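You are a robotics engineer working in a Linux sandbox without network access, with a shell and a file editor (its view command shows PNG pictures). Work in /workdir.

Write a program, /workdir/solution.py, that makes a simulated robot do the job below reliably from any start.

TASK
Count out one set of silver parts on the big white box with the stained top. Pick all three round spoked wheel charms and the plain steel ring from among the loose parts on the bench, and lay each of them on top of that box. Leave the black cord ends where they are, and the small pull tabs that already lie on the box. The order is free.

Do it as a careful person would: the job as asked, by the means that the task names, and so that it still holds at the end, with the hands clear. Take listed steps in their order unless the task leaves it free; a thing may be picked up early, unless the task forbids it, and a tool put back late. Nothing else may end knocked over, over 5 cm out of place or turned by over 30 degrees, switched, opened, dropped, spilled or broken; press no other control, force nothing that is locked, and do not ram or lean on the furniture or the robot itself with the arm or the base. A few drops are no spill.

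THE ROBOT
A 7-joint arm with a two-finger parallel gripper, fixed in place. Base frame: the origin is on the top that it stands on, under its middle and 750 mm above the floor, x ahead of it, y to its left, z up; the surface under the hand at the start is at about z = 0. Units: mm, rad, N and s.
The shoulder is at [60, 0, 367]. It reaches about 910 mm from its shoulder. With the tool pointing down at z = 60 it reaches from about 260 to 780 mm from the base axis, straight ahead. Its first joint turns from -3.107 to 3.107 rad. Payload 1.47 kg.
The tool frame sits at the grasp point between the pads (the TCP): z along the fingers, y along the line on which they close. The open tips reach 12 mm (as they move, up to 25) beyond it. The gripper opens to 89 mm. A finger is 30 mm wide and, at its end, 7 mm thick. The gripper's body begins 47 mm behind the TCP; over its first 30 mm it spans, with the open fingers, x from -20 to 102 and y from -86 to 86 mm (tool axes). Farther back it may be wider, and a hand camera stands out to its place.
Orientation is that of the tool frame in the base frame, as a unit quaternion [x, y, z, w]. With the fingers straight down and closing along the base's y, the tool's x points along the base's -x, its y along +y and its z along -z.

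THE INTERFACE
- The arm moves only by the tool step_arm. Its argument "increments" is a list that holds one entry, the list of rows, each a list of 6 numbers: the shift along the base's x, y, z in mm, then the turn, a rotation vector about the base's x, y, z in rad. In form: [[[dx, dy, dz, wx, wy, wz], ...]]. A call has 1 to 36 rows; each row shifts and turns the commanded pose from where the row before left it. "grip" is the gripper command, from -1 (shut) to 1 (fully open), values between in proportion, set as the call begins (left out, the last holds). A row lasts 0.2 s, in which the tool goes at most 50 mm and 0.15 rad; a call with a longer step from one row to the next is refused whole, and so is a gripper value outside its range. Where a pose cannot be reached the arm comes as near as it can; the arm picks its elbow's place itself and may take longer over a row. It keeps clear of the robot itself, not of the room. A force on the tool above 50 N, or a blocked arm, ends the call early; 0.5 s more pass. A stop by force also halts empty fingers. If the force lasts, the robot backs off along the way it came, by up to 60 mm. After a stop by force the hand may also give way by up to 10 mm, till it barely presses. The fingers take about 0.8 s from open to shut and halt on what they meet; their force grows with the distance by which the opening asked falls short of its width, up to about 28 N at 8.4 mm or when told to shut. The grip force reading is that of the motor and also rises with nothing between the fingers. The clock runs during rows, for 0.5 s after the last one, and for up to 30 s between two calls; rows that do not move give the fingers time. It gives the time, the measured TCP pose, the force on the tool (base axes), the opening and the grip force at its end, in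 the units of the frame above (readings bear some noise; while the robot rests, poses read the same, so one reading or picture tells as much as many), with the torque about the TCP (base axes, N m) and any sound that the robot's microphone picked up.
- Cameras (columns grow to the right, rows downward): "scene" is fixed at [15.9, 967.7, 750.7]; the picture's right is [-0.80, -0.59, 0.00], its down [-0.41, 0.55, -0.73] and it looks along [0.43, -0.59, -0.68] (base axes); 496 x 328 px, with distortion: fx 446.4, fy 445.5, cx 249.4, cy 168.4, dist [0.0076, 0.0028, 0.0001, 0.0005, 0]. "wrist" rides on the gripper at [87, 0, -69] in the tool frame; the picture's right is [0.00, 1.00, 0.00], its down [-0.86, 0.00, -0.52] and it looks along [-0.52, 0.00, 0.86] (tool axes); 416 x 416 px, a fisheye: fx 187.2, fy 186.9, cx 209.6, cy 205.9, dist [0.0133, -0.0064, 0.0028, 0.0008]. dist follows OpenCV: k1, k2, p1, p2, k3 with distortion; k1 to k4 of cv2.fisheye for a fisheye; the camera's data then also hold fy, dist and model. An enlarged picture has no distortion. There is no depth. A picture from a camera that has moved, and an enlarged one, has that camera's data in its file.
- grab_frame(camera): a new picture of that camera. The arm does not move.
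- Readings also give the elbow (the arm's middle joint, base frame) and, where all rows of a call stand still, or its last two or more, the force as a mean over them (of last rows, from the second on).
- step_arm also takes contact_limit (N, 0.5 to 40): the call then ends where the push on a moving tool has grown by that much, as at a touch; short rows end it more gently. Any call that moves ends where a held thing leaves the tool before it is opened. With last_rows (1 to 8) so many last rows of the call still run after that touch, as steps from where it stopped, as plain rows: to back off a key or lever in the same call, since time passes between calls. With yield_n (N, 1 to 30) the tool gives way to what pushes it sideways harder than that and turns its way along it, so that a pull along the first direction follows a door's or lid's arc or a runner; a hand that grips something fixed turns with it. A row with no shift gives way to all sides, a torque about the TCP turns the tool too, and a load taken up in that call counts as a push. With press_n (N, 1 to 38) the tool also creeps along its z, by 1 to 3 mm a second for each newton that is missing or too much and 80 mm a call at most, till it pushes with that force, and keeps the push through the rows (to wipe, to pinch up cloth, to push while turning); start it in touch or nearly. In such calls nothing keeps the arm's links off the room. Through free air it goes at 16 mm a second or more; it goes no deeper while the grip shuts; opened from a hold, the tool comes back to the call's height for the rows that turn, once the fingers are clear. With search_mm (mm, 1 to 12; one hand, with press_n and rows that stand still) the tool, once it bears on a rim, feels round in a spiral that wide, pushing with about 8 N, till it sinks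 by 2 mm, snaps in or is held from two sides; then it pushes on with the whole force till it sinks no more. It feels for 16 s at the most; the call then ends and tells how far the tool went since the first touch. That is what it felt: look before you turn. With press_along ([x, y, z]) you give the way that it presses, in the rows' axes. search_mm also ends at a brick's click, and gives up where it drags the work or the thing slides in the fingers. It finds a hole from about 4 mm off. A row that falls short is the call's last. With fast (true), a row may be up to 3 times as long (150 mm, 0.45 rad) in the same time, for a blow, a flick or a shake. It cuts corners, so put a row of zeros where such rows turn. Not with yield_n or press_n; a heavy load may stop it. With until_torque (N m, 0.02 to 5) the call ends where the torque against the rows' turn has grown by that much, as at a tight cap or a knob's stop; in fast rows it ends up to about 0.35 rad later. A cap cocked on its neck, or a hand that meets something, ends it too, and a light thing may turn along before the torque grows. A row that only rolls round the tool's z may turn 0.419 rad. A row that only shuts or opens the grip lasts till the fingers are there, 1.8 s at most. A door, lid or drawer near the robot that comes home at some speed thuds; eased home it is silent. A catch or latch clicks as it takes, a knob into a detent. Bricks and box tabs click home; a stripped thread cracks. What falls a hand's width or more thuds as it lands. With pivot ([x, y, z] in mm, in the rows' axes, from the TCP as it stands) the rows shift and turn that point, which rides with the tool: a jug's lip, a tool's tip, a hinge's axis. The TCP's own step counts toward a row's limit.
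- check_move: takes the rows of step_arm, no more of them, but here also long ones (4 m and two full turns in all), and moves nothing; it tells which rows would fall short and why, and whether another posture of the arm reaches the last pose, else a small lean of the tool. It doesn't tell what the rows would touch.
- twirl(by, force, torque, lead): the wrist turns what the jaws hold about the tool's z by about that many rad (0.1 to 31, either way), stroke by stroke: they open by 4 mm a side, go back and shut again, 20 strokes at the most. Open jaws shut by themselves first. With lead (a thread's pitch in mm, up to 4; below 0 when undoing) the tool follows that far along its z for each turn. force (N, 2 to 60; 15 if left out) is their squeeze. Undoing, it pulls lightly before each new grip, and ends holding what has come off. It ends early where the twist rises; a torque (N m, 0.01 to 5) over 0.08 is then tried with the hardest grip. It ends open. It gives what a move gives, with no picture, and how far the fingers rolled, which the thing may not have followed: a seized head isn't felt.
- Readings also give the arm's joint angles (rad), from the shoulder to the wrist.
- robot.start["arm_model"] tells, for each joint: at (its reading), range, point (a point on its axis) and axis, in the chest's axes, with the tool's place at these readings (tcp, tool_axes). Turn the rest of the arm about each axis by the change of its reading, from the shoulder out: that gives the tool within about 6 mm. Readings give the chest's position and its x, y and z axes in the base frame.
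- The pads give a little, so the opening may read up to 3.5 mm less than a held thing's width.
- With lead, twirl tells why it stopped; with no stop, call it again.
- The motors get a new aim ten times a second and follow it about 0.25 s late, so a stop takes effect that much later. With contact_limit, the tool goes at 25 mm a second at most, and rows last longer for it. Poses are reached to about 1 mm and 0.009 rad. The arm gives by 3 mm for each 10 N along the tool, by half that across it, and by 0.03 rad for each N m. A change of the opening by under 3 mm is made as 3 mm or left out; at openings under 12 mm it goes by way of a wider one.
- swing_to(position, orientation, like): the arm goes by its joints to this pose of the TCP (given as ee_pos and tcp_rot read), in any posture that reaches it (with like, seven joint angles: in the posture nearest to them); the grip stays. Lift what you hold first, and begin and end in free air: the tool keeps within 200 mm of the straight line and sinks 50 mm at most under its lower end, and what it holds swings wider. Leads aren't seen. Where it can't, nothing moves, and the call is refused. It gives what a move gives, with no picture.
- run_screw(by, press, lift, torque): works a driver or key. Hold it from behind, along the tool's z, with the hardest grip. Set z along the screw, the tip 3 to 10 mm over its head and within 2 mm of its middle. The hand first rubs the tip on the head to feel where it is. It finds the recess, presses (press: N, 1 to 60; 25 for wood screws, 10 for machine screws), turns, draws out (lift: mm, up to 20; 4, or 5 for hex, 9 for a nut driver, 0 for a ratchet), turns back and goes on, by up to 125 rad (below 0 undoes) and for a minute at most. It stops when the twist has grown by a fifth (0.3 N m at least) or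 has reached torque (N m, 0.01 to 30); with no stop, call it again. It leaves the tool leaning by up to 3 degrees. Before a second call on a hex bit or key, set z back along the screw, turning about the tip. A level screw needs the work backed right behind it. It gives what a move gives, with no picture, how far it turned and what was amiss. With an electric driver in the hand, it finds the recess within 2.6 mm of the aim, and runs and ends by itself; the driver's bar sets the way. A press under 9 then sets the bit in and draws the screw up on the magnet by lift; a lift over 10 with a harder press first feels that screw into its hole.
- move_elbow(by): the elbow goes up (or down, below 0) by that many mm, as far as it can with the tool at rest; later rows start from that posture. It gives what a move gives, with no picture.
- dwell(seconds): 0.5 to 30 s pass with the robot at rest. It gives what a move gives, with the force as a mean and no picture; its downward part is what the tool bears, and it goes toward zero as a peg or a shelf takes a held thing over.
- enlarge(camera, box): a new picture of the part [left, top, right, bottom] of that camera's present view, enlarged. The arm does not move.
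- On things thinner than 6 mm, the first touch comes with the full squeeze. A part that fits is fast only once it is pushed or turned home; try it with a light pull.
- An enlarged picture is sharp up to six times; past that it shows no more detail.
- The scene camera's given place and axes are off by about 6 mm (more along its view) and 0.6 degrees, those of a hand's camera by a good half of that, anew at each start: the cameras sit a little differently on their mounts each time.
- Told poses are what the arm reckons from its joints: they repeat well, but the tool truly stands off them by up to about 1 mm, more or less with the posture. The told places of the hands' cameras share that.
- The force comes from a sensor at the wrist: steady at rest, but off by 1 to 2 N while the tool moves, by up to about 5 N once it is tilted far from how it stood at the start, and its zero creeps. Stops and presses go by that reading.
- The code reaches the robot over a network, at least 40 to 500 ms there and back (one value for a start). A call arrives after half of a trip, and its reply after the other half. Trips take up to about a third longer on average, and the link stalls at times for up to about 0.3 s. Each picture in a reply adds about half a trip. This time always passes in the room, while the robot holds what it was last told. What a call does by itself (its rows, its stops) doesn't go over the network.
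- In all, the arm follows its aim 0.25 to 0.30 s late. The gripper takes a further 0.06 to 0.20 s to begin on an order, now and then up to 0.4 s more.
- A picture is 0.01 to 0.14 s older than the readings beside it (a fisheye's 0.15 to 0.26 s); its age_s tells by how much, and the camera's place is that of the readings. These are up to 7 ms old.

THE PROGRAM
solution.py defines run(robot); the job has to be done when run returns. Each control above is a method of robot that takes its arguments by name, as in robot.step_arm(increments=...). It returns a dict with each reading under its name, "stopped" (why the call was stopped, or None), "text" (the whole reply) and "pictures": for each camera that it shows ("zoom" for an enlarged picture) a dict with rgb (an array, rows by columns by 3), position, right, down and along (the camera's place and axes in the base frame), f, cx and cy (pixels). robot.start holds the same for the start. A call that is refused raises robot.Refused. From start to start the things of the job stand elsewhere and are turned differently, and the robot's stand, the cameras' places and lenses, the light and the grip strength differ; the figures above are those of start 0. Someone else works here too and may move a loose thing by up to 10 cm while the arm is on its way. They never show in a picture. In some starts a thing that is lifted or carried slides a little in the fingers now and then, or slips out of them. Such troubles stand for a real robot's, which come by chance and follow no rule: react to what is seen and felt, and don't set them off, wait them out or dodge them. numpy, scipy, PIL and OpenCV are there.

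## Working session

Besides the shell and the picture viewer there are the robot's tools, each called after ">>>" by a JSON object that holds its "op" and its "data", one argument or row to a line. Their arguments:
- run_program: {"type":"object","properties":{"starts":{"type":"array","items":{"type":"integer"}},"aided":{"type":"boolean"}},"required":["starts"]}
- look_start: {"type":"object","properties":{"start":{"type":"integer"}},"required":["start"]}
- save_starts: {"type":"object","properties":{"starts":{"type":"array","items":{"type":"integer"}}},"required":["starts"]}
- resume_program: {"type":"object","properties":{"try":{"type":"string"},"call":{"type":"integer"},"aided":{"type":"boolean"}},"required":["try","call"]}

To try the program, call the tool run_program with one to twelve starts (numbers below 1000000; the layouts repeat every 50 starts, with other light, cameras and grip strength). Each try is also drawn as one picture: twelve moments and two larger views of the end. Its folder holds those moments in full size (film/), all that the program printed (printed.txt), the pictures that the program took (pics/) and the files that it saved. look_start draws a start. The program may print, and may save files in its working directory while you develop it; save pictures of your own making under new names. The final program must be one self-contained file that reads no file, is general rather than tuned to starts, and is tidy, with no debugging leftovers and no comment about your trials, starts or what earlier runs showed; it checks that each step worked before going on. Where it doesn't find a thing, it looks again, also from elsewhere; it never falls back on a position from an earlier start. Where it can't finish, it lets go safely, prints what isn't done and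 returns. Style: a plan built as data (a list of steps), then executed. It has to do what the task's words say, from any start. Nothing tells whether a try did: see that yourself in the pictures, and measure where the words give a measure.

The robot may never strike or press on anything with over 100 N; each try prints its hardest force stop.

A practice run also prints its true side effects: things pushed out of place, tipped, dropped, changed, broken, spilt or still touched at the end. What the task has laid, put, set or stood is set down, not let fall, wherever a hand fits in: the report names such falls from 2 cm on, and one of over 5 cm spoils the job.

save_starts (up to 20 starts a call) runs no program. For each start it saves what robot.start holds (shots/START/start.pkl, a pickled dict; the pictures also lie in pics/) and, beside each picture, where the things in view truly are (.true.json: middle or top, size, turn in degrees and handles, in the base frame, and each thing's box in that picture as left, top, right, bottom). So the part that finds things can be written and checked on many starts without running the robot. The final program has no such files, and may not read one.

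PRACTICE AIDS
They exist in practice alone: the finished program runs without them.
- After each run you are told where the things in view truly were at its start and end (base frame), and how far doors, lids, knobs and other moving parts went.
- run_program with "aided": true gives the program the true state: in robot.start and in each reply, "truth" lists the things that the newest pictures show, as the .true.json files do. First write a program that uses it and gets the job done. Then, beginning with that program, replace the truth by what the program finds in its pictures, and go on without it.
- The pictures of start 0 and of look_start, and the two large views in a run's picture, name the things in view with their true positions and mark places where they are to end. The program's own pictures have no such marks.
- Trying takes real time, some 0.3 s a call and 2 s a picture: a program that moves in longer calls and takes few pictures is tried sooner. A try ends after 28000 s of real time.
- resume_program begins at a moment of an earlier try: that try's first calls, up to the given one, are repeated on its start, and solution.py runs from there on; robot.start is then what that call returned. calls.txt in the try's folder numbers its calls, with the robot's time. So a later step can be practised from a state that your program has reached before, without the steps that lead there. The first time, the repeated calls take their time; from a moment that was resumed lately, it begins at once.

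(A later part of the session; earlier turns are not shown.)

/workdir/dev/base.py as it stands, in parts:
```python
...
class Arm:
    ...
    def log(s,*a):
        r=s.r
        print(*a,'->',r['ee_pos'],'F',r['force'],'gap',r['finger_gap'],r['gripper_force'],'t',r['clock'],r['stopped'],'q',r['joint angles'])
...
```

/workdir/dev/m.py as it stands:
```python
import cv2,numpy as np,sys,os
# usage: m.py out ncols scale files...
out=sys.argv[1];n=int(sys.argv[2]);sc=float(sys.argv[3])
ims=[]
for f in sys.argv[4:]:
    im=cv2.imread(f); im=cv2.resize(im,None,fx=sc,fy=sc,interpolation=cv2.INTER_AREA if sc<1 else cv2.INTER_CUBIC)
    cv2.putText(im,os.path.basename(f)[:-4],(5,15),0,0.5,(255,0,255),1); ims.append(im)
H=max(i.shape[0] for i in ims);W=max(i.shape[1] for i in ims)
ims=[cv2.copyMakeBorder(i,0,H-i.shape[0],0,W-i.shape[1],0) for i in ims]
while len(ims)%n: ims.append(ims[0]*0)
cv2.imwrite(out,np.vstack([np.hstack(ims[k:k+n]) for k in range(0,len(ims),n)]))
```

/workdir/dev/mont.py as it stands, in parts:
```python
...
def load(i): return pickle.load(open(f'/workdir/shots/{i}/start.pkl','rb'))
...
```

>>> {"op": "run_program", "data": {
  "starts": [1,2,7,9,13,19,53,55],
  "aided": true
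}}

```text
start 1: the program crashed; ended at 24 s after 21 calls; force stops 0; side effects: none; picture: runs/009_start1/film.png
truly, at the start (base frame, mm): wheel charm middle [336.0, 299.0, 2.0], turned -132.0 degrees; white counting box top top [671.0, 652.0, 90.0], turned -93.0 degrees; wheel charm middle [307.0, 633.0, 2.0], turned 21.0 degrees; wheel charm middle [452.0, 320.0, 2.0], turned -85.0 degrees; steel ring middle [318.0, 544.0, 2.0], turned 110.0 degrees; zip pull tab middle [593.0, 331.0, 16.0], turned 10.0 degrees; zip pull tab middle [609.0, 276.0, 16.0], turned -115.0 degrees; long zip puller middle [604.0, 348.0, 18.0], turned 25.0 degrees; teardrop zip puller middle [611.0, 314.0, 12.0], turned 80.0 degrees; zip pull tab middle [618.0, 285.0, 15.0], turned 164.0 degrees; long zip puller middle [608.0, 363.0, 14.0], turned -62.0 degrees; cord end middle [614.0, 255.0, 9.0], turned 20.0 degrees; zip pull tab middle [628.0, 334.0, 15.0], turned -33.0 degrees; zip pull tab middle [630.0, 312.0, 10.0], turned -1.0 degrees; open parts carton middle [677.0, 367.0, 72.0], turned -90.0 degrees; zip pull tab middle [624.0, 382.0, 14.0], turned -48.0 degrees
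truly, at the end (base frame, mm): wheel charm middle [336.0, 299.0, 2.0], turned -132.0 degrees; white counting box top top [671.0, 652.0, 90.0], turned -93.0 degrees; wheel charm middle [307.0, 633.0, 2.0], turned 21.0 degrees; wheel charm middle [452.0, 320.0, 2.0], turned -85.0 degrees; steel ring middle [318.0, 544.0, 2.0], turned 110.0 degrees; cord end middle [380.0, 530.0, 5.0], turned -90.0 degrees; cord end middle [270.0, 400.0, 5.0], turned -50.0 degrees; zip pull tab middle [641.0, 532.0, 91.0], turned -20.0 degrees; zip pull tab middle [700.0, 557.0, 91.0], turned 61.0 degrees; white counting box middle [671.0, 652.0, 45.0], turned -93.0 degrees; zip pull tab middle [704.0, 583.0, 91.0], turned -165.0 degrees; open parts carton middle [677.0, 367.0, 72.0], turned -90.0 degrees; flat zip bag middle [560.0, 847.0, 0.0], its own corners [[584.0, 858.0, 0.0], [558.0, 873.0, 0.0], [537.0, 837.0, 0.0], [563.0, 822.0, 0.0]], 100% lying open
Traceback (most recent call last):
  File "solution.py", line 97, in run
    if np.hypot(*(R.inv().apply([x-b['top'][0],y-b['top'][1],0])[:1]+671-500))<65: continue
       ~~~~~~~~^^^^^^^^^^^^^^^^^^^^^^^^^^^^^^^^^^^^^^^^^^^^^^^^^^^^^^^^^^^^^^^
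TypeError: hypot() takes from 2 to 3 positional arguments but 1 were given

start 2: the program crashed; ended at 20 s after 21 calls; force stops 0; side effects: none; picture: runs/009_start2/film.png
truly, at the start (base frame, mm): wheel charm middle [274.0, 214.0, 2.0], turned -38.0 degrees; white counting box top top [723.0, 340.0, 90.0], turned -138.0 degrees; wheel charm middle [445.0, 584.0, 2.0], turned -76.0 degrees; wheel charm middle [456.0, 510.0, 2.0], turned -159.0 degrees; steel ring middle [555.0, 548.0, 2.0], turned -34.0 degrees; cord end middle [262.0, 446.0, 5.0], turned -95.0 degrees; long zip puller middle [425.0, 199.0, 17.0], turned -43.0 degrees; zip pull tab middle [451.0, 230.0, 11.0], turned 153.0 degrees; zip pull tab middle [389.0, 128.0, 14.0], turned -36.0 degrees; zip pull tab middle [452.0, 206.0, 16.0], turned -70.0 degrees; zip pull tab middle [441.0, 168.0, 16.0], turned -35.0 degrees; teardrop zip puller middle [463.0, 207.0, 14.0], turned 167.0 degrees; zip pull tab middle [414.0, 118.0, 16.0], turned -160.0 degrees; long zip puller middle [461.0, 173.0, 18.0], turned -20.0 degrees; zip pull tab middle [488.0, 222.0, 16.0], turned 125.0 degrees; teardrop zip puller middle [442.0, 144.0, 12.0], turned 35.0 degrees
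truly, at the end (base frame, mm): wheel charm middle [274.0, 214.0, 2.0], turned -38.0 degrees; white counting box top top [723.0, 340.0, 90.0], turned -138.0 degrees; wheel charm middle [445.0, 584.0, 2.0], turned -76.0 degrees; wheel charm middle [456.0, 510.0, 2.0], turned -159.0 degrees; steel ring middle [555.0, 548.0, 2.0], turned -34.0 degrees; zip pull tab middle [389.0, 128.0, 14.0], turned -36.0 degrees; long zip puller middle [425.0, 199.0, 17.0], turned -43.0 degrees; zip pull tab middle [414.0, 118.0, 16.0], turned -160.0 degrees; zip pull tab middle [441.0, 168.0, 16.0], turned -35.0 degrees; zip pull tab middle [452.0, 206.0, 16.0], turned -70.0 degrees; zip pull tab middle [451.0, 230.0, 11.0], turned 153.0 degrees; teardrop zip puller middle [442.0, 144.0, 12.0], turned 35.0 degrees; teardrop zip puller middle [463.0, 207.0, 14.0], turned 167.0 degrees; long zip puller middle [461.0, 173.0, 18.0], turned -20.0 degrees; small glue bottle middle [285.0, 16.0, 9.0], turned -154.0 degrees; long zip puller middle [474.0, 180.0, 14.0], turned -107.0 degrees
Traceback (most recent call last):
  File "solution.py", line 97, in run
    if np.hypot(*(R.inv().apply([x-b['top'][0],y-b['top'][1],0])[:1]+671-500))<65: continue
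       ~~~~~~~~^^^^^^^^^^^^^^^^^^^^^^^^^^^^^^^^^^^^^^^^^^^^^^^^^^^^^^^^^^^^^^^
TypeError: hypot() takes from 2 to 3 positional arguments but 1 were given

start 7: the program crashed; ended at 15 s after 21 calls; force stops 0; side effects: none; picture: runs/009_start7/film.png
truly, at the start (base frame, mm): wheel charm middle [397.0, 272.0, 2.0], turned 107.0 degrees; white counting box top top [671.0, 651.0, 90.0], turned -93.0 degrees; wheel charm middle [304.0, 545.0, 2.0], turned 26.0 degrees; wheel charm middle [407.0, 356.0, 2.0], turned 51.0 degrees; steel ring middle [441.0, 577.0, 2.0], turned 16.0 degrees; small glue bottle middle [590.0, 113.0, 9.0], turned -109.0 degrees; blue tissue pack middle [714.0, 120.0, 23.0]; zip pull tab middle [585.0, 266.0, 14.0], turned 9.0 degrees; zip pull tab middle [609.0, 276.0, 16.0], turned -115.0 degrees; teardrop zip puller middle [611.0, 314.0, 12.0], turned 80.0 degrees; long zip puller middle [560.0, 341.0, 17.0], turned 2.0 degrees; zip pull tab middle [593.0, 331.0, 16.0], turned 10.0 degrees; zip pull tab middle [684.0, 273.0, 14.0], turned -130.0 degrees; zip pull tab middle [630.0, 312.0, 10.0], turned -1.0 degrees; zip pull tab middle [628.0, 334.0, 15.0], turned -33.0 degrees; long zip puller middle [604.0, 348.0, 18.0], turned 25.0 degrees
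truly, at the end (base frame, mm): wheel charm middle [397.0, 272.0, 2.0], turned 107.0 degrees; white counting box top top [671.0, 651.0, 90.0], turned -93.0 degrees; wheel charm middle [304.0, 545.0, 2.0], turned 26.0 degrees; wheel charm middle [407.0, 356.0, 2.0], turned 51.0 degrees; steel ring middle [441.0, 577.0, 2.0], turned 16.0 degrees; cord end middle [380.0, 530.0, 5.0], turned -90.0 degrees; zip pull tab middle [641.0, 532.0, 91.0], turned -20.0 degrees; zip pull tab middle [700.0, 557.0, 91.0], turned 61.0 degrees; zip pull tab middle [704.0, 583.0, 91.0], turned -165.0 degrees; white counting box middle [671.0, 651.0, 45.0], turned -93.0 degrees; zip pull tab middle [580.0, 411.0, 9.0], turned -170.0 degrees; zip pull tab middle [588.0, 401.0, 16.0], turned 170.0 degrees; zip pull tab middle [556.0, 382.0, 11.0], turned -162.0 degrees; teardrop zip puller middle [581.0, 374.0, 14.0], turned -148.0 degrees; zip pull tab middle [574.0, 365.0, 16.0], turned -25.0 degrees; cord end middle [270.0, 400.0, 5.0], turned -50.0 degrees
Traceback (most recent call last):
  File "solution.py", line 97, in run
    if np.hypot(*(R.inv().apply([x-b['top'][0],y-b['top'][1],0])[:1]+671-500))<65: continue
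       ~~~~~~~~^^^^^^^^^^^^^^^^^^^^^^^^^^^^^^^^^^^^^^^^^^^^^^^^^^^^^^^^^^^^^^^
TypeError: hypot() takes from 2 to 3 positional arguments but 1 were given

start 9: the program crashed; ended at 28 s after 21 calls; force stops 0; side effects: none; picture: runs/009_start9/film.png
truly, at the start (base frame, mm): wheel charm middle [445.0, 545.0, 2.0], turned -92.0 degrees; white counting box top top [671.0, 651.0, 90.0], turned -93.0 degrees; wheel charm middle [394.0, 241.0, 2.0], turned -80.0 degrees; wheel charm middle [418.0, 318.0, 2.0], turned -133.0 degrees; steel ring middle [329.0, 286.0, 2.0], turned 88.0 degrees; cord end middle [270.0, 400.0, 5.0], turned -50.0 degrees; cord end middle [380.0, 530.0, 5.0], turned -90.0 degrees; long zip puller middle [560.0, 341.0, 17.0], turned 2.0 degrees; zip pull tab middle [582.0, 317.0, 15.0], turned -137.0 degrees; teardrop zip puller middle [581.0, 374.0, 14.0], turned -148.0 degrees
truly, at the end (base frame, mm): wheel charm middle [445.0, 545.0, 2.0], turned -92.0 degrees; white counting box top top [671.0, 651.0, 90.0], turned -93.0 degrees; wheel charm middle [394.0, 241.0, 2.0], turned -80.0 degrees; wheel charm middle [418.0, 318.0, 2.0], turned -133.0 degrees; steel ring middle [329.0, 286.0, 2.0], turned 88.0 degrees; cord end middle [270.0, 400.0, 5.0], turned -50.0 degrees; long zip puller middle [560.0, 341.0, 17.0], turned 2.0 degrees; cord end middle [579.0, 279.0, 9.0], turned 44.0 degrees; zip pull tab middle [582.0, 317.0, 15.0], turned -137.0 degrees; cord end middle [380.0, 530.0, 5.0], turned -90.0 degrees; zip pull tab middle [585.0, 266.0, 14.0], turned 9.0 degrees; teardrop zip puller middle [581.0, 374.0, 14.0], turned -148.0 degrees; zip pull tab middle [593.0, 331.0, 16.0], turned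 10.0 degrees; cord end middle [593.0, 250.0, 9.0], turned 12.0 degrees; cord end middle [599.0, 281.0, 9.0], turned -36.0 degrees; zip pull tab middle [602.0, 322.0, 13.0], turned 28.0 degrees
Traceback (most recent call last):
  File "solution.py", line 97, in run
    if np.hypot(*(R.inv().apply([x-b['top'][0],y-b['top'][1],0])[:1]+671-500))<65: continue
       ~~~~~~~~^^^^^^^^^^^^^^^^^^^^^^^^^^^^^^^^^^^^^^^^^^^^^^^^^^^^^^^^^^^^^^^
TypeError: hypot() takes from 2 to 3 positional arguments but 1 were given

start 13: the program crashed; ended at 19 s after 21 calls; force stops 0; side effects: none; picture: runs/009_start13/film.png
truly, at the start (base frame, mm): wheel charm middle [372.0, 443.0, 2.0], turned -37.0 degrees; white counting box top top [723.0, 340.0, 90.0], turned -138.0 degrees; wheel charm middle [377.0, 387.0, 2.0], turned 3.0 degrees; wheel charm middle [438.0, 516.0, 2.0], turned 117.0 degrees; steel ring middle [312.0, 240.0, 2.0], turned -136.0 degrees; blue tissue pack middle [378.0, -67.0, 23.0]; zip pull tab middle [484.0, 49.0, 14.0], turned -150.0 degrees; zip pull tab middle [465.0, 63.0, 14.0], turned -175.0 degrees; open parts carton middle [526.0, 135.0, 72.0], turned -135.0 degrees; zip pull tab middle [507.0, 52.0, 14.0], turned 52.0 degrees; zip pull tab middle [549.0, -4.0, 16.0], turned 169.0 degrees; zip pull tab middle [543.0, 37.0, 18.0], turned -86.0 degrees; zip pull tab middle [494.0, 71.0, 14.0], turned 139.0 degrees; zip pull tab middle [443.0, 99.0, 15.0], turned -6.0 degrees; zip pull tab middle [457.0, 97.0, 14.0], turned -50.0 degrees; zip pull tab middle [502.0, 93.0, 15.0], turned -24.0 degrees
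truly, at the end (base frame, mm): wheel charm middle [372.0, 443.0, 2.0], turned -37.0 degrees; white counting box top top [723.0, 340.0, 90.0], turned -138.0 degrees; wheel charm middle [377.0, 387.0, 2.0], turned 3.0 degrees; wheel charm middle [438.0, 516.0, 2.0], turned 117.0 degrees; steel ring middle [312.0, 240.0, 2.0], turned -136.0 degrees; long zip puller middle [425.0, 199.0, 17.0], turned -43.0 degrees; zip pull tab middle [389.0, 128.0, 14.0], turned -36.0 degrees; zip pull tab middle [452.0, 206.0, 16.0], turned -70.0 degrees; zip pull tab middle [451.0, 230.0, 11.0], turned 153.0 degrees; zip pull tab middle [441.0, 168.0, 16.0], turned -35.0 degrees; teardrop zip puller middle [463.0, 207.0, 14.0], turned 167.0 degrees; zip pull tab middle [414.0, 118.0, 16.0], turned -160.0 degrees; long zip puller middle [461.0, 173.0, 18.0], turned -20.0 degrees; teardrop zip puller middle [442.0, 144.0, 12.0], turned 35.0 degrees; long zip puller middle [474.0, 180.0, 14.0], turned -107.0 degrees; zip pull tab middle [488.0, 222.0, 16.0], turned 125.0 degrees
Traceback (most recent call last):
  File "solution.py", line 97, in run
    if np.hypot(*(R.inv().apply([x-b['top'][0],y-b['top'][1],0])[:1]+671-500))<65: continue
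       ~~~~~~~~^^^^^^^^^^^^^^^^^^^^^^^^^^^^^^^^^^^^^^^^^^^^^^^^^^^^^^^^^^^^^^^
TypeError: hypot() takes from 2 to 3 positional arguments but 1 were given

start 19: the program crashed; ended at 25 s after 21 calls; force stops 0; side effects: none; picture: runs/009_start19/film.png
truly, at the start (base frame, mm): wheel charm middle [374.0, 225.0, 2.0], turned 8.0 degrees; white counting box top top [671.0, 651.0, 90.0], turned -93.0 degrees; wheel charm middle [300.0, 556.0, 2.0], turned 24.0 degrees; wheel charm middle [414.0, 229.0, 2.0], turned 178.0 degrees; steel ring middle [442.0, 386.0, 2.0], turned -144.0 degrees; cord end middle [270.0, 400.0, 5.0], turned -50.0 degrees; cord end middle [380.0, 530.0, 5.0], turned -90.0 degrees
truly, at the end (base frame, mm): wheel charm middle [374.0, 225.0, 2.0], turned 8.0 degrees; white counting box top top [671.0, 651.0, 90.0], turned -93.0 degrees; wheel charm middle [300.0, 556.0, 2.0], turned 24.0 degrees; wheel charm middle [414.0, 229.0, 2.0], turned 178.0 degrees; steel ring middle [442.0, 386.0, 2.0], turned -144.0 degrees; long zip puller middle [560.0, 341.0, 17.0], turned 2.0 degrees; zip pull tab middle [574.0, 365.0, 16.0], turned -25.0 degrees; teardrop zip puller middle [581.0, 374.0, 14.0], turned -148.0 degrees; zip pull tab middle [588.0, 401.0, 16.0], turned 170.0 degrees; cord end middle [595.0, 354.0, 9.0], turned 41.0 degrees; long zip puller middle [604.0, 348.0, 18.0], turned 25.0 degrees; cord end middle [380.0, 530.0, 5.0], turned -90.0 degrees; zip pull tab middle [602.0, 438.0, 14.0], turned -124.0 degrees; long zip puller middle [608.0, 363.0, 14.0], turned -62.0 degrees; zip pull tab middle [613.0, 427.0, 13.0], turned -141.0 degrees; cord end middle [270.0, 400.0, 5.0], turned -50.0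 degrees
Traceback (most recent call last):
  File "solution.py", line 97, in run
    if np.hypot(*(R.inv().apply([x-b['top'][0],y-b['top'][1],0])[:1]+671-500))<65: continue
       ~~~~~~~~^^^^^^^^^^^^^^^^^^^^^^^^^^^^^^^^^^^^^^^^^^^^^^^^^^^^^^^^^^^^^^^
TypeError: hypot() takes from 2 to 3 positional arguments but 1 were given

start 53: the program crashed; ended at 24 s after 21 calls; force stops 0; side effects: none; picture: runs/009_start53/film.png
truly, at the start (base frame, mm): wheel charm middle [339.0, 480.0, 2.0], turned 46.0 degrees; white counting box top top [671.0, 651.0, 90.0], turned -93.0 degrees; wheel charm middle [366.0, 639.0, 2.0], turned 74.0 degrees; wheel charm middle [431.0, 249.0, 2.0], turned -27.0 degrees; steel ring middle [450.0, 382.0, 2.0], turned -78.0 degrees; cord end middle [545.0, 298.0, 9.0], turned 29.0 degrees; cord end middle [555.0, 289.0, 9.0], turned 52.0 degrees; cord end middle [549.0, 312.0, 9.0], turned 11.0 degrees; zip pull tab middle [585.0, 266.0, 14.0], turned 9.0 degrees; cord end middle [569.0, 287.0, 9.0], turned 36.0 degrees; long zip puller middle [560.0, 341.0, 17.0], turned 2.0 degrees; cord end middle [579.0, 279.0, 9.0], turned 44.0 degrees; zip pull tab middle [582.0, 317.0, 15.0], turned -137.0 degrees; zip pull tab middle [609.0, 276.0, 16.0], turned -115.0 degrees; cord end middle [593.0, 250.0, 9.0], turned 12.0 degrees; zip pull tab middle [593.0, 331.0, 16.0], turned 10.0 degrees
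truly, at the end (base frame, mm): wheel charm middle [339.0, 480.0, 2.0], turned 46.0 degrees; white counting box top top [671.0, 651.0, 90.0], turned -93.0 degrees; wheel charm middle [366.0, 639.0, 2.0], turned 74.0 degrees; wheel charm middle [431.0, 249.0, 2.0], turned -27.0 degrees; steel ring middle [450.0, 382.0, 2.0], turned -78.0 degrees; cord end middle [538.0, 371.0, 9.0], turned 84.0 degrees; cord end middle [550.0, 363.0, 9.0], turned 72.0 degrees; long zip puller middle [560.0, 341.0, 17.0], turned 2.0 degrees; zip pull tab middle [574.0, 365.0, 16.0], turned -25.0 degrees; cord end middle [549.0, 312.0, 9.0], turned 11.0 degrees; teardrop zip puller middle [581.0, 374.0, 14.0], turned -148.0 degrees; cord end middle [545.0, 298.0, 9.0], turned 29.0 degrees; zip pull tab middle [582.0, 317.0, 15.0], turned -137.0 degrees; cord end middle [555.0, 289.0, 9.0], turned 52.0 degrees; zip pull tab middle [593.0, 331.0, 16.0], turned 10.0 degrees; cord end middle [595.0, 354.0, 9.0], turned 41.0 degrees
Traceback (most recent call last):
  File "solution.py", line 97, in run
    if np.hypot(*(R.inv().apply([x-b['top'][0],y-b['top'][1],0])[:1]+671-500))<65: continue
       ~~~~~~~~^^^^^^^^^^^^^^^^^^^^^^^^^^^^^^^^^^^^^^^^^^^^^^^^^^^^^^^^^^^^^^^
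TypeError: hypot() takes from 2 to 3 positional arguments but 1 were given

start 55: the program crashed; ended at 24 s after 21 calls; force stops 0; side effects: none; picture: runs/009_start55/film.png
truly, at the start (base frame, mm): wheel charm middle [360.0, 439.0, 2.0], turned 39.0 degrees; white counting box top top [723.0, 340.0, 90.0], turned -138.0 degrees; wheel charm middle [559.0, 504.0, 2.0], turned 96.0 degrees; wheel charm middle [230.0, 347.0, 2.0], turned -7.0 degrees; steel ring middle [313.0, 404.0, 2.0], turned 169.0 degrees; cord end middle [262.0, 446.0, 5.0], turned -95.0 degrees; cord end middle [431.0, 460.0, 5.0], turned -135.0 degrees
truly, at the end (base frame, mm): wheel charm middle [360.0, 439.0, 2.0], turned 39.0 degrees; white counting box top top [723.0, 340.0, 90.0], turned -138.0 degrees; wheel charm middle [559.0, 504.0, 2.0], turned 96.0 degrees; wheel charm middle [230.0, 347.0, 2.0], turned -7.0 degrees; steel ring middle [313.0, 404.0, 2.0], turned 169.0 degrees; cord end middle [262.0, 446.0, 5.0], turned -95.0 degrees; cord end middle [431.0, 460.0, 5.0], turned -135.0 degrees; cord end middle [430.0, 235.0, 9.0], turned 39.0 degrees; cord end middle [464.0, 262.0, 9.0], turned -20.0 degrees; cord end middle [452.0, 246.0, 9.0], turned 32.0 degrees; cord end middle [490.0, 282.0, 9.0], turned -96.0 degrees; cord end middle [498.0, 294.0, 9.0], turned -45.0 degrees; cord end middle [434.0, 221.0, 9.0], turned 27.0 degrees; zip pull tab middle [451.0, 230.0, 11.0], turned 153.0 degrees; cord end middle [509.0, 305.0, 9.0], turned -64.0 degrees; cord end middle [405.0, 201.0, 9.0], turned -109.0 degrees
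Traceback (most recent call last):
  File "solution.py", line 97, in run
    if np.hypot(*(R.inv().apply([x-b['top'][0],y-b['top'][1],0])[:1]+671-500))<65: continue
       ~~~~~~~~^^^^^^^^^^^^^^^^^^^^^^^^^^^^^^^^^^^^^^^^^^^^^^^^^^^^^^^^^^^^^^^
TypeError: hypot() takes from 2 to 3 positional arguments but 1 were given
```

```bash
cd /workdir; ls runs/009_start1/pics/*.png | xargs -n1 basename | tr '\n' ' '; python3 dev/m.py dev/m1.png 5 0.75 $(ls runs/009_start1/pics/*.png | tail -n +3); cat runs/009_start1/pics/*wrist.json | tail -c 300
```

```text
000_scene.png 000_wrist.png 002_wrist.png 003_zoom.png 004_zoom.png 005_zoom.png 008_wrist.png 009_zoom.png 010_zoom.png 012_wrist.png 013_zoom.png 014_zoom.png 015_zoom.png 020_zoom.png 021_zoom.png 025_zoom.png fisheye", "age_s": 0.163}{"position": [526.3, 603.4, 363.4], "right": [0.7949, -0.6067, -0.0011], "down": [-0.6062, -0.7942, 0.0423], "along": [-0.0266, -0.0329, -0.9991], "f": 187.2, "cx": 209.6, "cy": 205.9, "fy": 186.9, "dist": [0.0133, -0.0064, 0.0028, 0.0008], "model": "fisheye", "age_s": 0.18}
```

View /workdir/dev/m1.png

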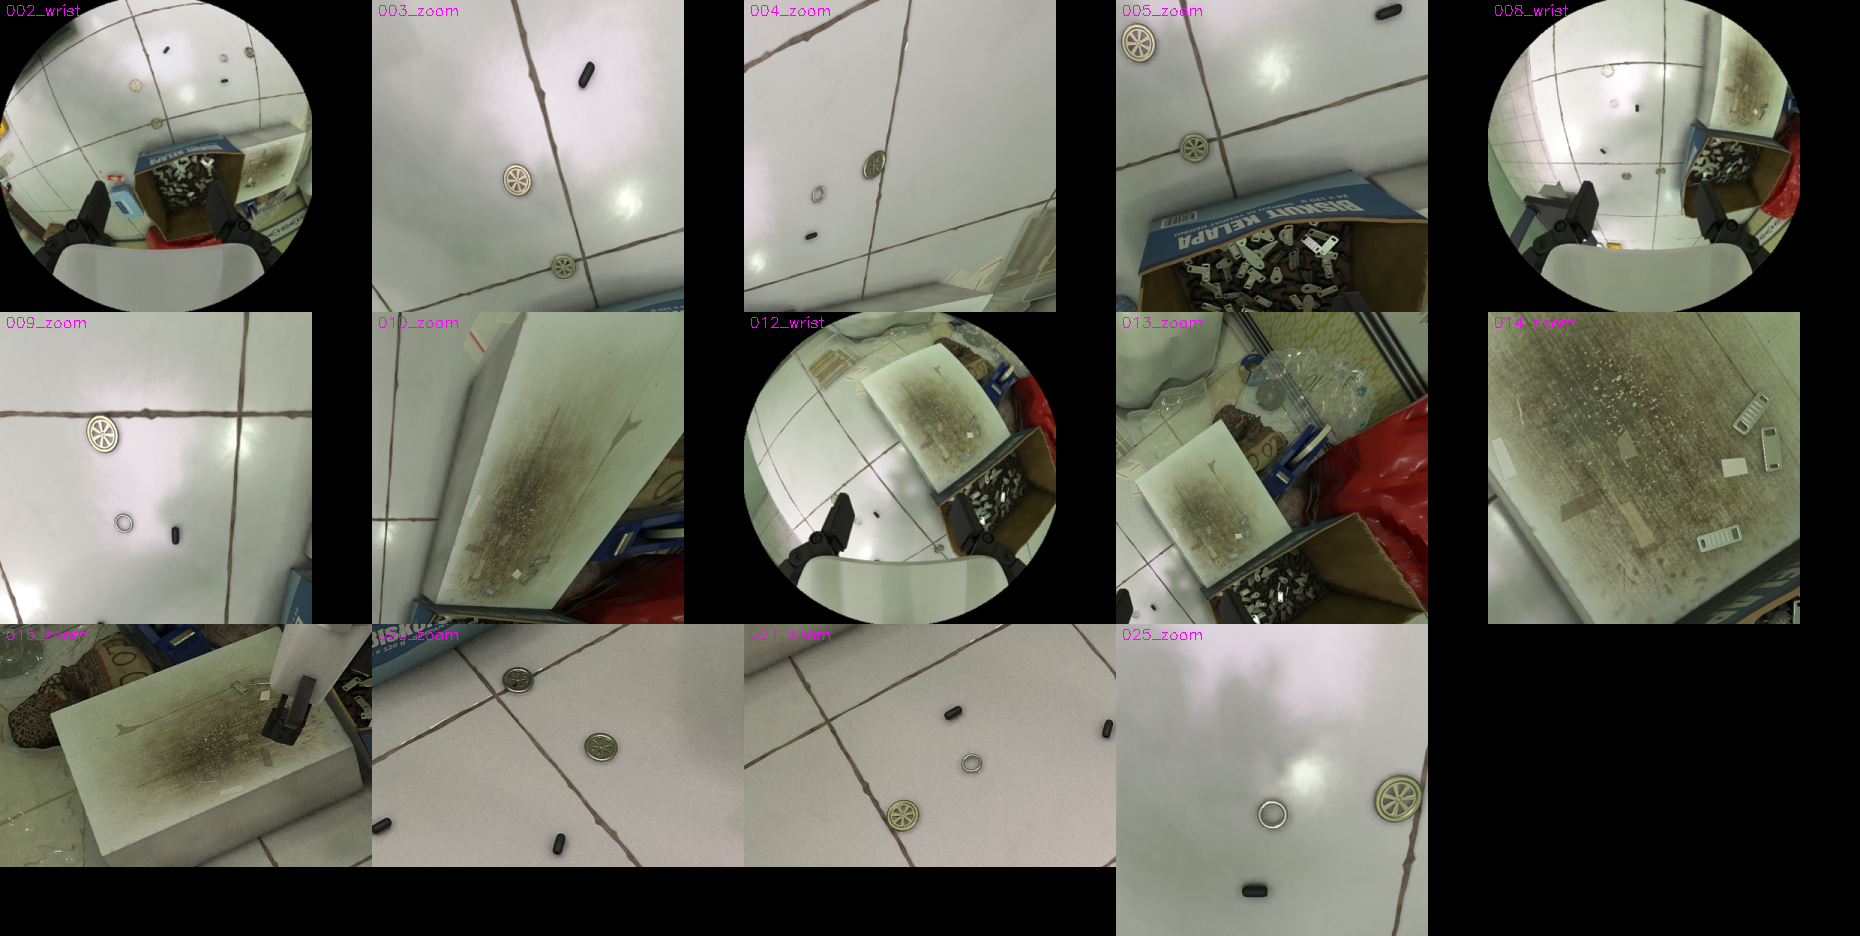

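```bash
cd /workdir/dev; cat > vis.py <<'E'
import cv2
import numpy as np
from scipy import ndimage, optimize
from scipy.spatial.transform import Rotation

BOX_SIZE = np.array([270.0, 210.0])
BOX_HEIGHT = 90.0
PART_HEIGHT = 2.5
RADIUS = {"wheel charm": 16.5, "steel ring": 11.5}


def turned(angle):
    c, s = np.cos(angle), np.sin(angle)
    return np.array([[c, -s], [s, c]])


class Grid:
    """A level square of cells; the first index runs along x, the second along y."""

    def __init__(self, centre, half, pitch):
        self.pitch = pitch
        self.corner = np.asarray(centre, float)[:2] - half
        steps = np.arange(0.0, 2 * half + pitch / 2, pitch)
        self.xy = self.corner + np.stack(np.meshgrid(steps, steps, indexing="ij"), -1)

    def read(self, layer, xy):
        at = (np.asarray(xy) - self.corner) / self.pitch
        values = ndimage.map_coordinates(layer, at.reshape(-1, 2).T, order=1, mode="nearest")
        return values.reshape(at.shape[:-1])


class View:
    def __init__(self, picture, on_hand=False, mount_error=np.zeros(6)):
        self.picture, self.on_hand = picture, on_hand
        axes = np.array([picture[k] for k in ("right", "down", "along")], float).T
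        self.place = picture["position"] + axes @ mount_error[:3]
        self.axes = axes @ Rotation.from_rotvec(mount_error[3:]).as_matrix()

    def pixels(self, local):
        p = self.picture
        side = np.hypot(local[..., 0], local[..., 1]) + 1e-9
        k = p.get("dist", np.zeros(4))
        if p.get("model") == "fisheye":
            r = np.arctan2(side, local[..., 2])
            r = r * np.polyval([k[3], k[2], k[1], k[0], 1], r * r)
        else:
            r = side / np.maximum(local[..., 2], 1e-3)
            r = r * np.polyval([k[1], k[0], 1], np.minimum(r * r, 2))
        return local[..., :2] * (r / side)[..., None] * [p["f"], p.get("fy", p["f"])] + [p["cx"], p["cy"]]

    def from_above(self, grid, z):
        local = (np.dstack([grid.xy, np.full(grid.xy.shape[:2], z)]) - self.place) @ self.axes
        uv = self.pixels(local).clip(-9, 9999).astype(np.float32)
        rgb = self.picture["rgb"]
        seen = ((uv >= 1) & (uv <= np.array(rgb.shape[1::-1]) - 2)).all(-1)
        seen &= local[..., 2] > 0.5 * np.linalg.norm(local, axis=-1)
        if self.on_hand:
            seen &= local[..., 1] < 0.06 * local[..., 2]
        top = cv2.remap(rgb.astype(np.float32), uv, None, cv2.INTER_LINEAR, borderMode=cv2.BORDER_REPLICATE)
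        return top + 4, seen


def edge_field(top, pitch, blur, faint):
    """Edge directions as doubled angles, of length near 1 wherever the contrast beats faint (per mm)."""
    smooth = cv2.GaussianBlur(np.log(top), (0, 0), blur / pitch)
    gx, gy = np.gradient(smooth, pitch, axis=(0, 1))
    field = ((gx + 1j * gy) ** 2).mean(-1)
    return field / (np.abs(field) + faint ** 2)


def match(field, kernel):
    return sum(cv2.filter2D(take(field).astype(np.float32), -1, take(kernel).astype(np.float32), borderType=cv2.BORDER_CONSTANT)
               for take in (np.real, np.imag))


def round_scores(top, seen, pitch):
    field = edge_field(top, pitch, 0.5, 0.03) * seen
    n = int(20 / pitch)
    offset = (np.arange(-n, n + 1)[:, None] + 1j * np.arange(-n, n + 1)) * pitch
    radius, angle = np.abs(offset), np.angle(offset)

    def circling(inner, outer, sectors=1):
        sector = np.floor((angle + np.pi) / (2 * np.pi) * sectors) % sectors
        bands = [(radius >= inner) & (radius <= outer) & (sector == k) for k in range(sectors)]
        return np.sort([match(field, band * np.exp(2j * angle) / band.sum()) for band in bands], axis=0)

    rim, wire, spokes = circling(12, 17, 6), circling(7.5, 12, 6), circling(4.5, 9)[0]
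    return rim, wire, spokes
E
cat > ds.py <<'E'
import glob,json,numpy as np,cv2,re
def truth(start):
    i=start%50; th={}
    for c in ('scene','wrist'):
        for t in json.load(open(f'/workdir/shots/{i}/pics/000_{c}.true.json'))['things']:
            th[(t['name'],tuple(t.get('centre',t.get('top'))))]=t
    return list(th.values())
def pic(f):
    c={k:(np.array(v) if isinstance(v,list) else v) for k,v in json.load(open(f[:-4]+'.json')).items()}
    c['rgb']=cv2.imread(f)[:,:,::-1].copy(); return c
def roomf(start):
    from scipy.spatial.transform import Rotation as Rot
    b=[t for t in truth(start) if 'box top' in t['name']][0]
    rot=np.radians(b['yaw']+93); R=Rot.from_euler('z',rot)
    return lambda x,y,z=0:R.apply([x-671,y-651,0])+[b['top'][0],b['top'][1],z]
def survey(start):
    fs=sorted(glob.glob(f'/workdir/runs/009_start{start}/pics/*.png'))[2:]
    tags='full1 cell1 cell2 carton full2 cell3 box1 full3 box2 boxnear scenebox scell1 scell2 hover'.split()
    return {t:pic(f) for t,f in zip(tags,fs)}
STARTS=[1,2,7,9,13,19,53,55]
E
cat > t1.py <<'E'
from vis import *; from ds import *
import time
for s in STARTS:
    S=survey(s); room=roomf(s); T=[t for t in truth(s) if t['name'] in RADIUS]
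    for tag,c in [('cell1',room(370,310)),('cell2',room(370,550)),('cell3',room(370,550)),('carton',room(530,380)),('scell1',room(370,310)),('scell2',room(370,550))]:
        v=View(S[tag]); g=Grid(c,160,0.6); t0=time.time()
        top,seen=v.from_above(g,2.5); rim,wire,sp=round_scores(top,seen,0.6)
        sc={'wheel charm':rim[1]*0.5+rim.mean(0)*0.5-0.5*sp-0,'steel ring':wire[1]*0.5+wire.mean(0)*0.5-np.maximum(rim.mean(0),0)*0.5}
        out=''; 
        for n,m in sc.items():
            far=np.ones(m.shape,bool)
            for t in T:
                if t['name']!=n: continue
                d=np.linalg.norm(g.xy-t['centre'][:2],axis=-1); far&=d>12
                k=np.unravel_index(np.argmax(np.where(d<22,m,-9)),m.shape)
                if d.min()<1 and np.abs(g.xy[k]-c[:2]).max()<142 and seen[d<18].all(): out+=' %s %.2f(%.0f)'%(n[6],m[k],d[k])
            out+=' |%s false %.2f|'%(n[6],m[far].max())
        print(s,tag,out,'%.1fs'%(time.time()-t0))
E
python3 t1.py
```

```text
1 cell1  c 1.18(3) c 1.06(3) |c false 0.18| |r false 0.27| 0.4s
1 cell2  c 0.84(4) |c false 0.17| r 0.38(5) |r false 0.24| 0.4s
1 cell3  c 1.22(5) |c false 0.17| r 0.62(4) |r false 0.29| 0.4s
1 carton  c 1.10(3) |c false 0.48| |r false 0.40| 0.4s
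1 scell1  c 0.89(15) c 0.89(14) |c false 0.89| |r false 0.22| 0.4s
1 scell2  c 1.02(11) |c false 0.96| r 0.54(11) |r false 0.53| 0.4s
2 cell1  c 0.99(4) |c false 0.15| |r false 0.26| 0.4s
2 cell2  c 0.86(1) c 0.85(1) |c false 0.20| r 0.46(4) |r false 0.29| 0.4s
2 cell3  c 1.18(3) c 1.19(3) |c false 0.20| r 0.57(2) |r false 0.34| 0.4s
2 carton  |c false 0.42| |r false 0.54| 0.4s
2 scell1  c 0.95(8) |c false 0.48| |r false 0.37| 0.4s
2 scell2  c 1.15(8) c 1.09(7) |c false 0.55| |r false 0.33| 0.4s
7 cell1  c 0.93(1) c 1.05(1) |c false 0.17| |r false 0.29| 0.4s
7 cell2  c 0.84(1) |c false 0.24| r 0.33(3) |r false 0.33| 0.4s
7 cell3  c 1.07(3) |c false 0.16| r 0.50(4) |r false 0.38| 0.4s
7 carton  c 1.02(2) c 1.10(2) |c false 0.47| |r false 0.46| 0.4s
7 scell1  c 0.89(9) c 0.91(9) |c false 0.56| |r false 0.43| 0.4s
7 scell2  c 1.08(8) |c false 0.52| r 0.59(9) |r false 0.30| 0.4s
9 cell1  c 0.97(5) c 1.00(6) |c false 0.16| r 0.53(5) |r false 0.28| 0.4s
9 cell2  c 0.60(8) |c false 0.36| |r false 0.24| 0.4s
9 cell3  c 1.05(6) |c false 0.27| |r false 0.34| 0.4s
9 carton  c 1.02(6) |c false 0.49| |r false 0.39| 0.4s
9 scell1  c 0.86(12) c 0.82(11) |c false 0.86| r 0.43(11) |r false 0.39| 0.4s
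9 scell2  c 0.94(8) |c false 0.31| |r false 0.36| 0.4s
13 cell1  c 1.19(2) |c false 0.17| r 0.43(1) |r false 0.29| 0.4s
13 cell2  c 1.03(2) c 0.94(1) c 0.87(1) |c false 0.14| |r false 0.29| 0.4s
13 cell3  c 1.08(2) c 0.94(2) c 1.21(3) |c false 0.16| |r false 0.35| 0.4s
13 carton  c 1.18(2) |c false 0.44| r 0.52(1) |r false 0.59| 0.4s
13 scell1  |c false 0.76| r 0.51(12) |r false 0.51| 0.4s
13 scell2  c 0.94(9) c 0.97(10) c 1.08(10) |c false 0.81| |r false 0.31| 0.4s
19 cell1  c 1.05(10) c 1.03(10) |c false 0.95| r 0.55(8) |r false 0.41| 0.4s
19 cell2  c 0.95(11) |c false 0.80| |r false 0.26| 0.4s
19 cell3  c 1.22(10) |c false 1.12| |r false 0.32| 0.4s
19 carton  |c false 0.48| r 0.56(9) |r false 0.39| 0.4s
19 scell1  c 0.94(14) c 0.96(14) |c false 0.96| r 0.45(12) |r false 0.45| 0.4s
19 scell2  c 1.09(8) |c false 0.55| |r false 0.36| 0.4s
53 cell1  c 0.99(5) |c false 0.18| r 0.54(4) |r false 0.29| 0.4s
53 cell2  c 0.92(4) c 0.75(5) |c false 0.15| |r false 0.29| 0.4s
53 cell3  c 1.08(5) c 1.17(5) |c false 0.18| |r false 0.31| 0.4s
53 carton  |c false 0.50| r 0.54(4) |r false 0.42| 0.4s
53 scell1  c 0.90(5) |c false 0.25| r 0.54(4) |r false 0.38| 0.4s
53 scell2  c 0.85(4) c 1.01(4) |c false 0.16| |r false 0.30| 0.4s
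55 cell1  c 1.19(3) c 1.21(4) |c false 0.17| r 0.66(4) |r false 0.29| 0.4s
55 cell2  c 1.02(3) c 0.62(1) |c false 0.14| |r false 0.31| 0.4s
55 cell3  c 1.08(6) c 1.17(6) |c false 0.17| |r false 0.35| 0.4s
55 carton  |c false 0.47| |r false 0.48| 0.4s
55 scell1  c 0.93(3) c 0.96(1) |c false 0.21| r 0.47(3) |r false 0.32| 0.4s
55 scell2  c 0.94(3) c 0.84(6) |c false 0.16| r 0.53(3) |r false 0.42| 0.4s
```

```bash
cd /workdir/dev; cat > t2.py <<'E'
from vis import *; from ds import *
tiles=[];prof={'steel ring':[], 'wheel charm':[]}
for s in STARTS:
    S=survey(s); room=roomf(s); T=[t for t in truth(s) if t['name'] in RADIUS]
    for tag in ['cell1','cell2','cell3','scell1','scell2','hover']:
        v=View(S[tag])
        for t in T:
            g=Grid(t['centre'],36,0.3); top,seen=v.from_above(g,2.5)
            if not seen[40:-40,40:-40].all(): continue
            rim,wire,sp=round_scores(top,seen,0.3)
            m=wire.mean(0) if 'ring' in t['name'] else rim.mean(0)-sp*.5
            m[np.linalg.norm(g.xy-t['centre'][:2],axis=-1)>16]=-9
            k=np.unravel_index(m.argmax(),m.shape); g=Grid(g.xy[k],21,0.3); top,seen=v.from_above(g,2.5)
            if 'ring' in t['name']: tiles.append(np.clip(top[...,::-1],0,255).astype(np.uint8))
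            f=edge_field(top,0.3,0.4,0.03); o=g.xy-g.xy.mean((0,1)); r=np.linalg.norm(o,axis=-1); a=np.arctan2(o[...,1],o[...,0])
            c=(f*np.exp(-2j*a)).real
            prof[t['name']].append([c[(r>=x-.5)&(r<x+.5)].mean() for x in range(2,20)])
np.set_printoptions(precision=2,suppress=True,linewidth=200)
for n,p in prof.items(): print(n,len(p)); print(np.arange(2,20)*1.0); print(np.mean(p,0)); print(np.percentile(p,10,0))
n=11
while len(tiles)%n: tiles.append(tiles[0]*0)
tiles=[t[:140,:140] for t in tiles]
cv2.imwrite('m1.png',np.vstack([np.hstack(tiles[k:k+n]) for k in range(0,len(tiles),n)]))
E
python3 t2.py
```

```text
steel ring 25
[ 2.  3.  4.  5.  6.  7.  8.  9. 10. 11. 12. 13. 14. 15. 16. 17. 18. 19.]
[ 0.1   0.25  0.33  0.34  0.36  0.51  0.72  0.73  0.75  0.74  0.65  0.41  0.4   0.33  0.2   0.1   0.03 -0.01]
[-0.09  0.01 -0.04 -0.07 -0.    0.27  0.64  0.54  0.58  0.63  0.47  0.21  0.29  0.26  0.13  0.04 -0.04 -0.07]
wheel charm 66
[ 2.  3.  4.  5.  6.  7.  8.  9. 10. 11. 12. 13. 14. 15. 16. 17. 18. 19.]
[ 0.21 -0.1  -0.41 -0.59 -0.63 -0.6  -0.56 -0.43 -0.02  0.38  0.63  0.63  0.73  0.73  0.79  0.86  0.72  0.43]
[-0.02 -0.23 -0.61 -0.76 -0.76 -0.77 -0.72 -0.56 -0.12  0.24  0.43  0.45  0.58  0.59  0.68  0.73  0.57  0.31]
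```

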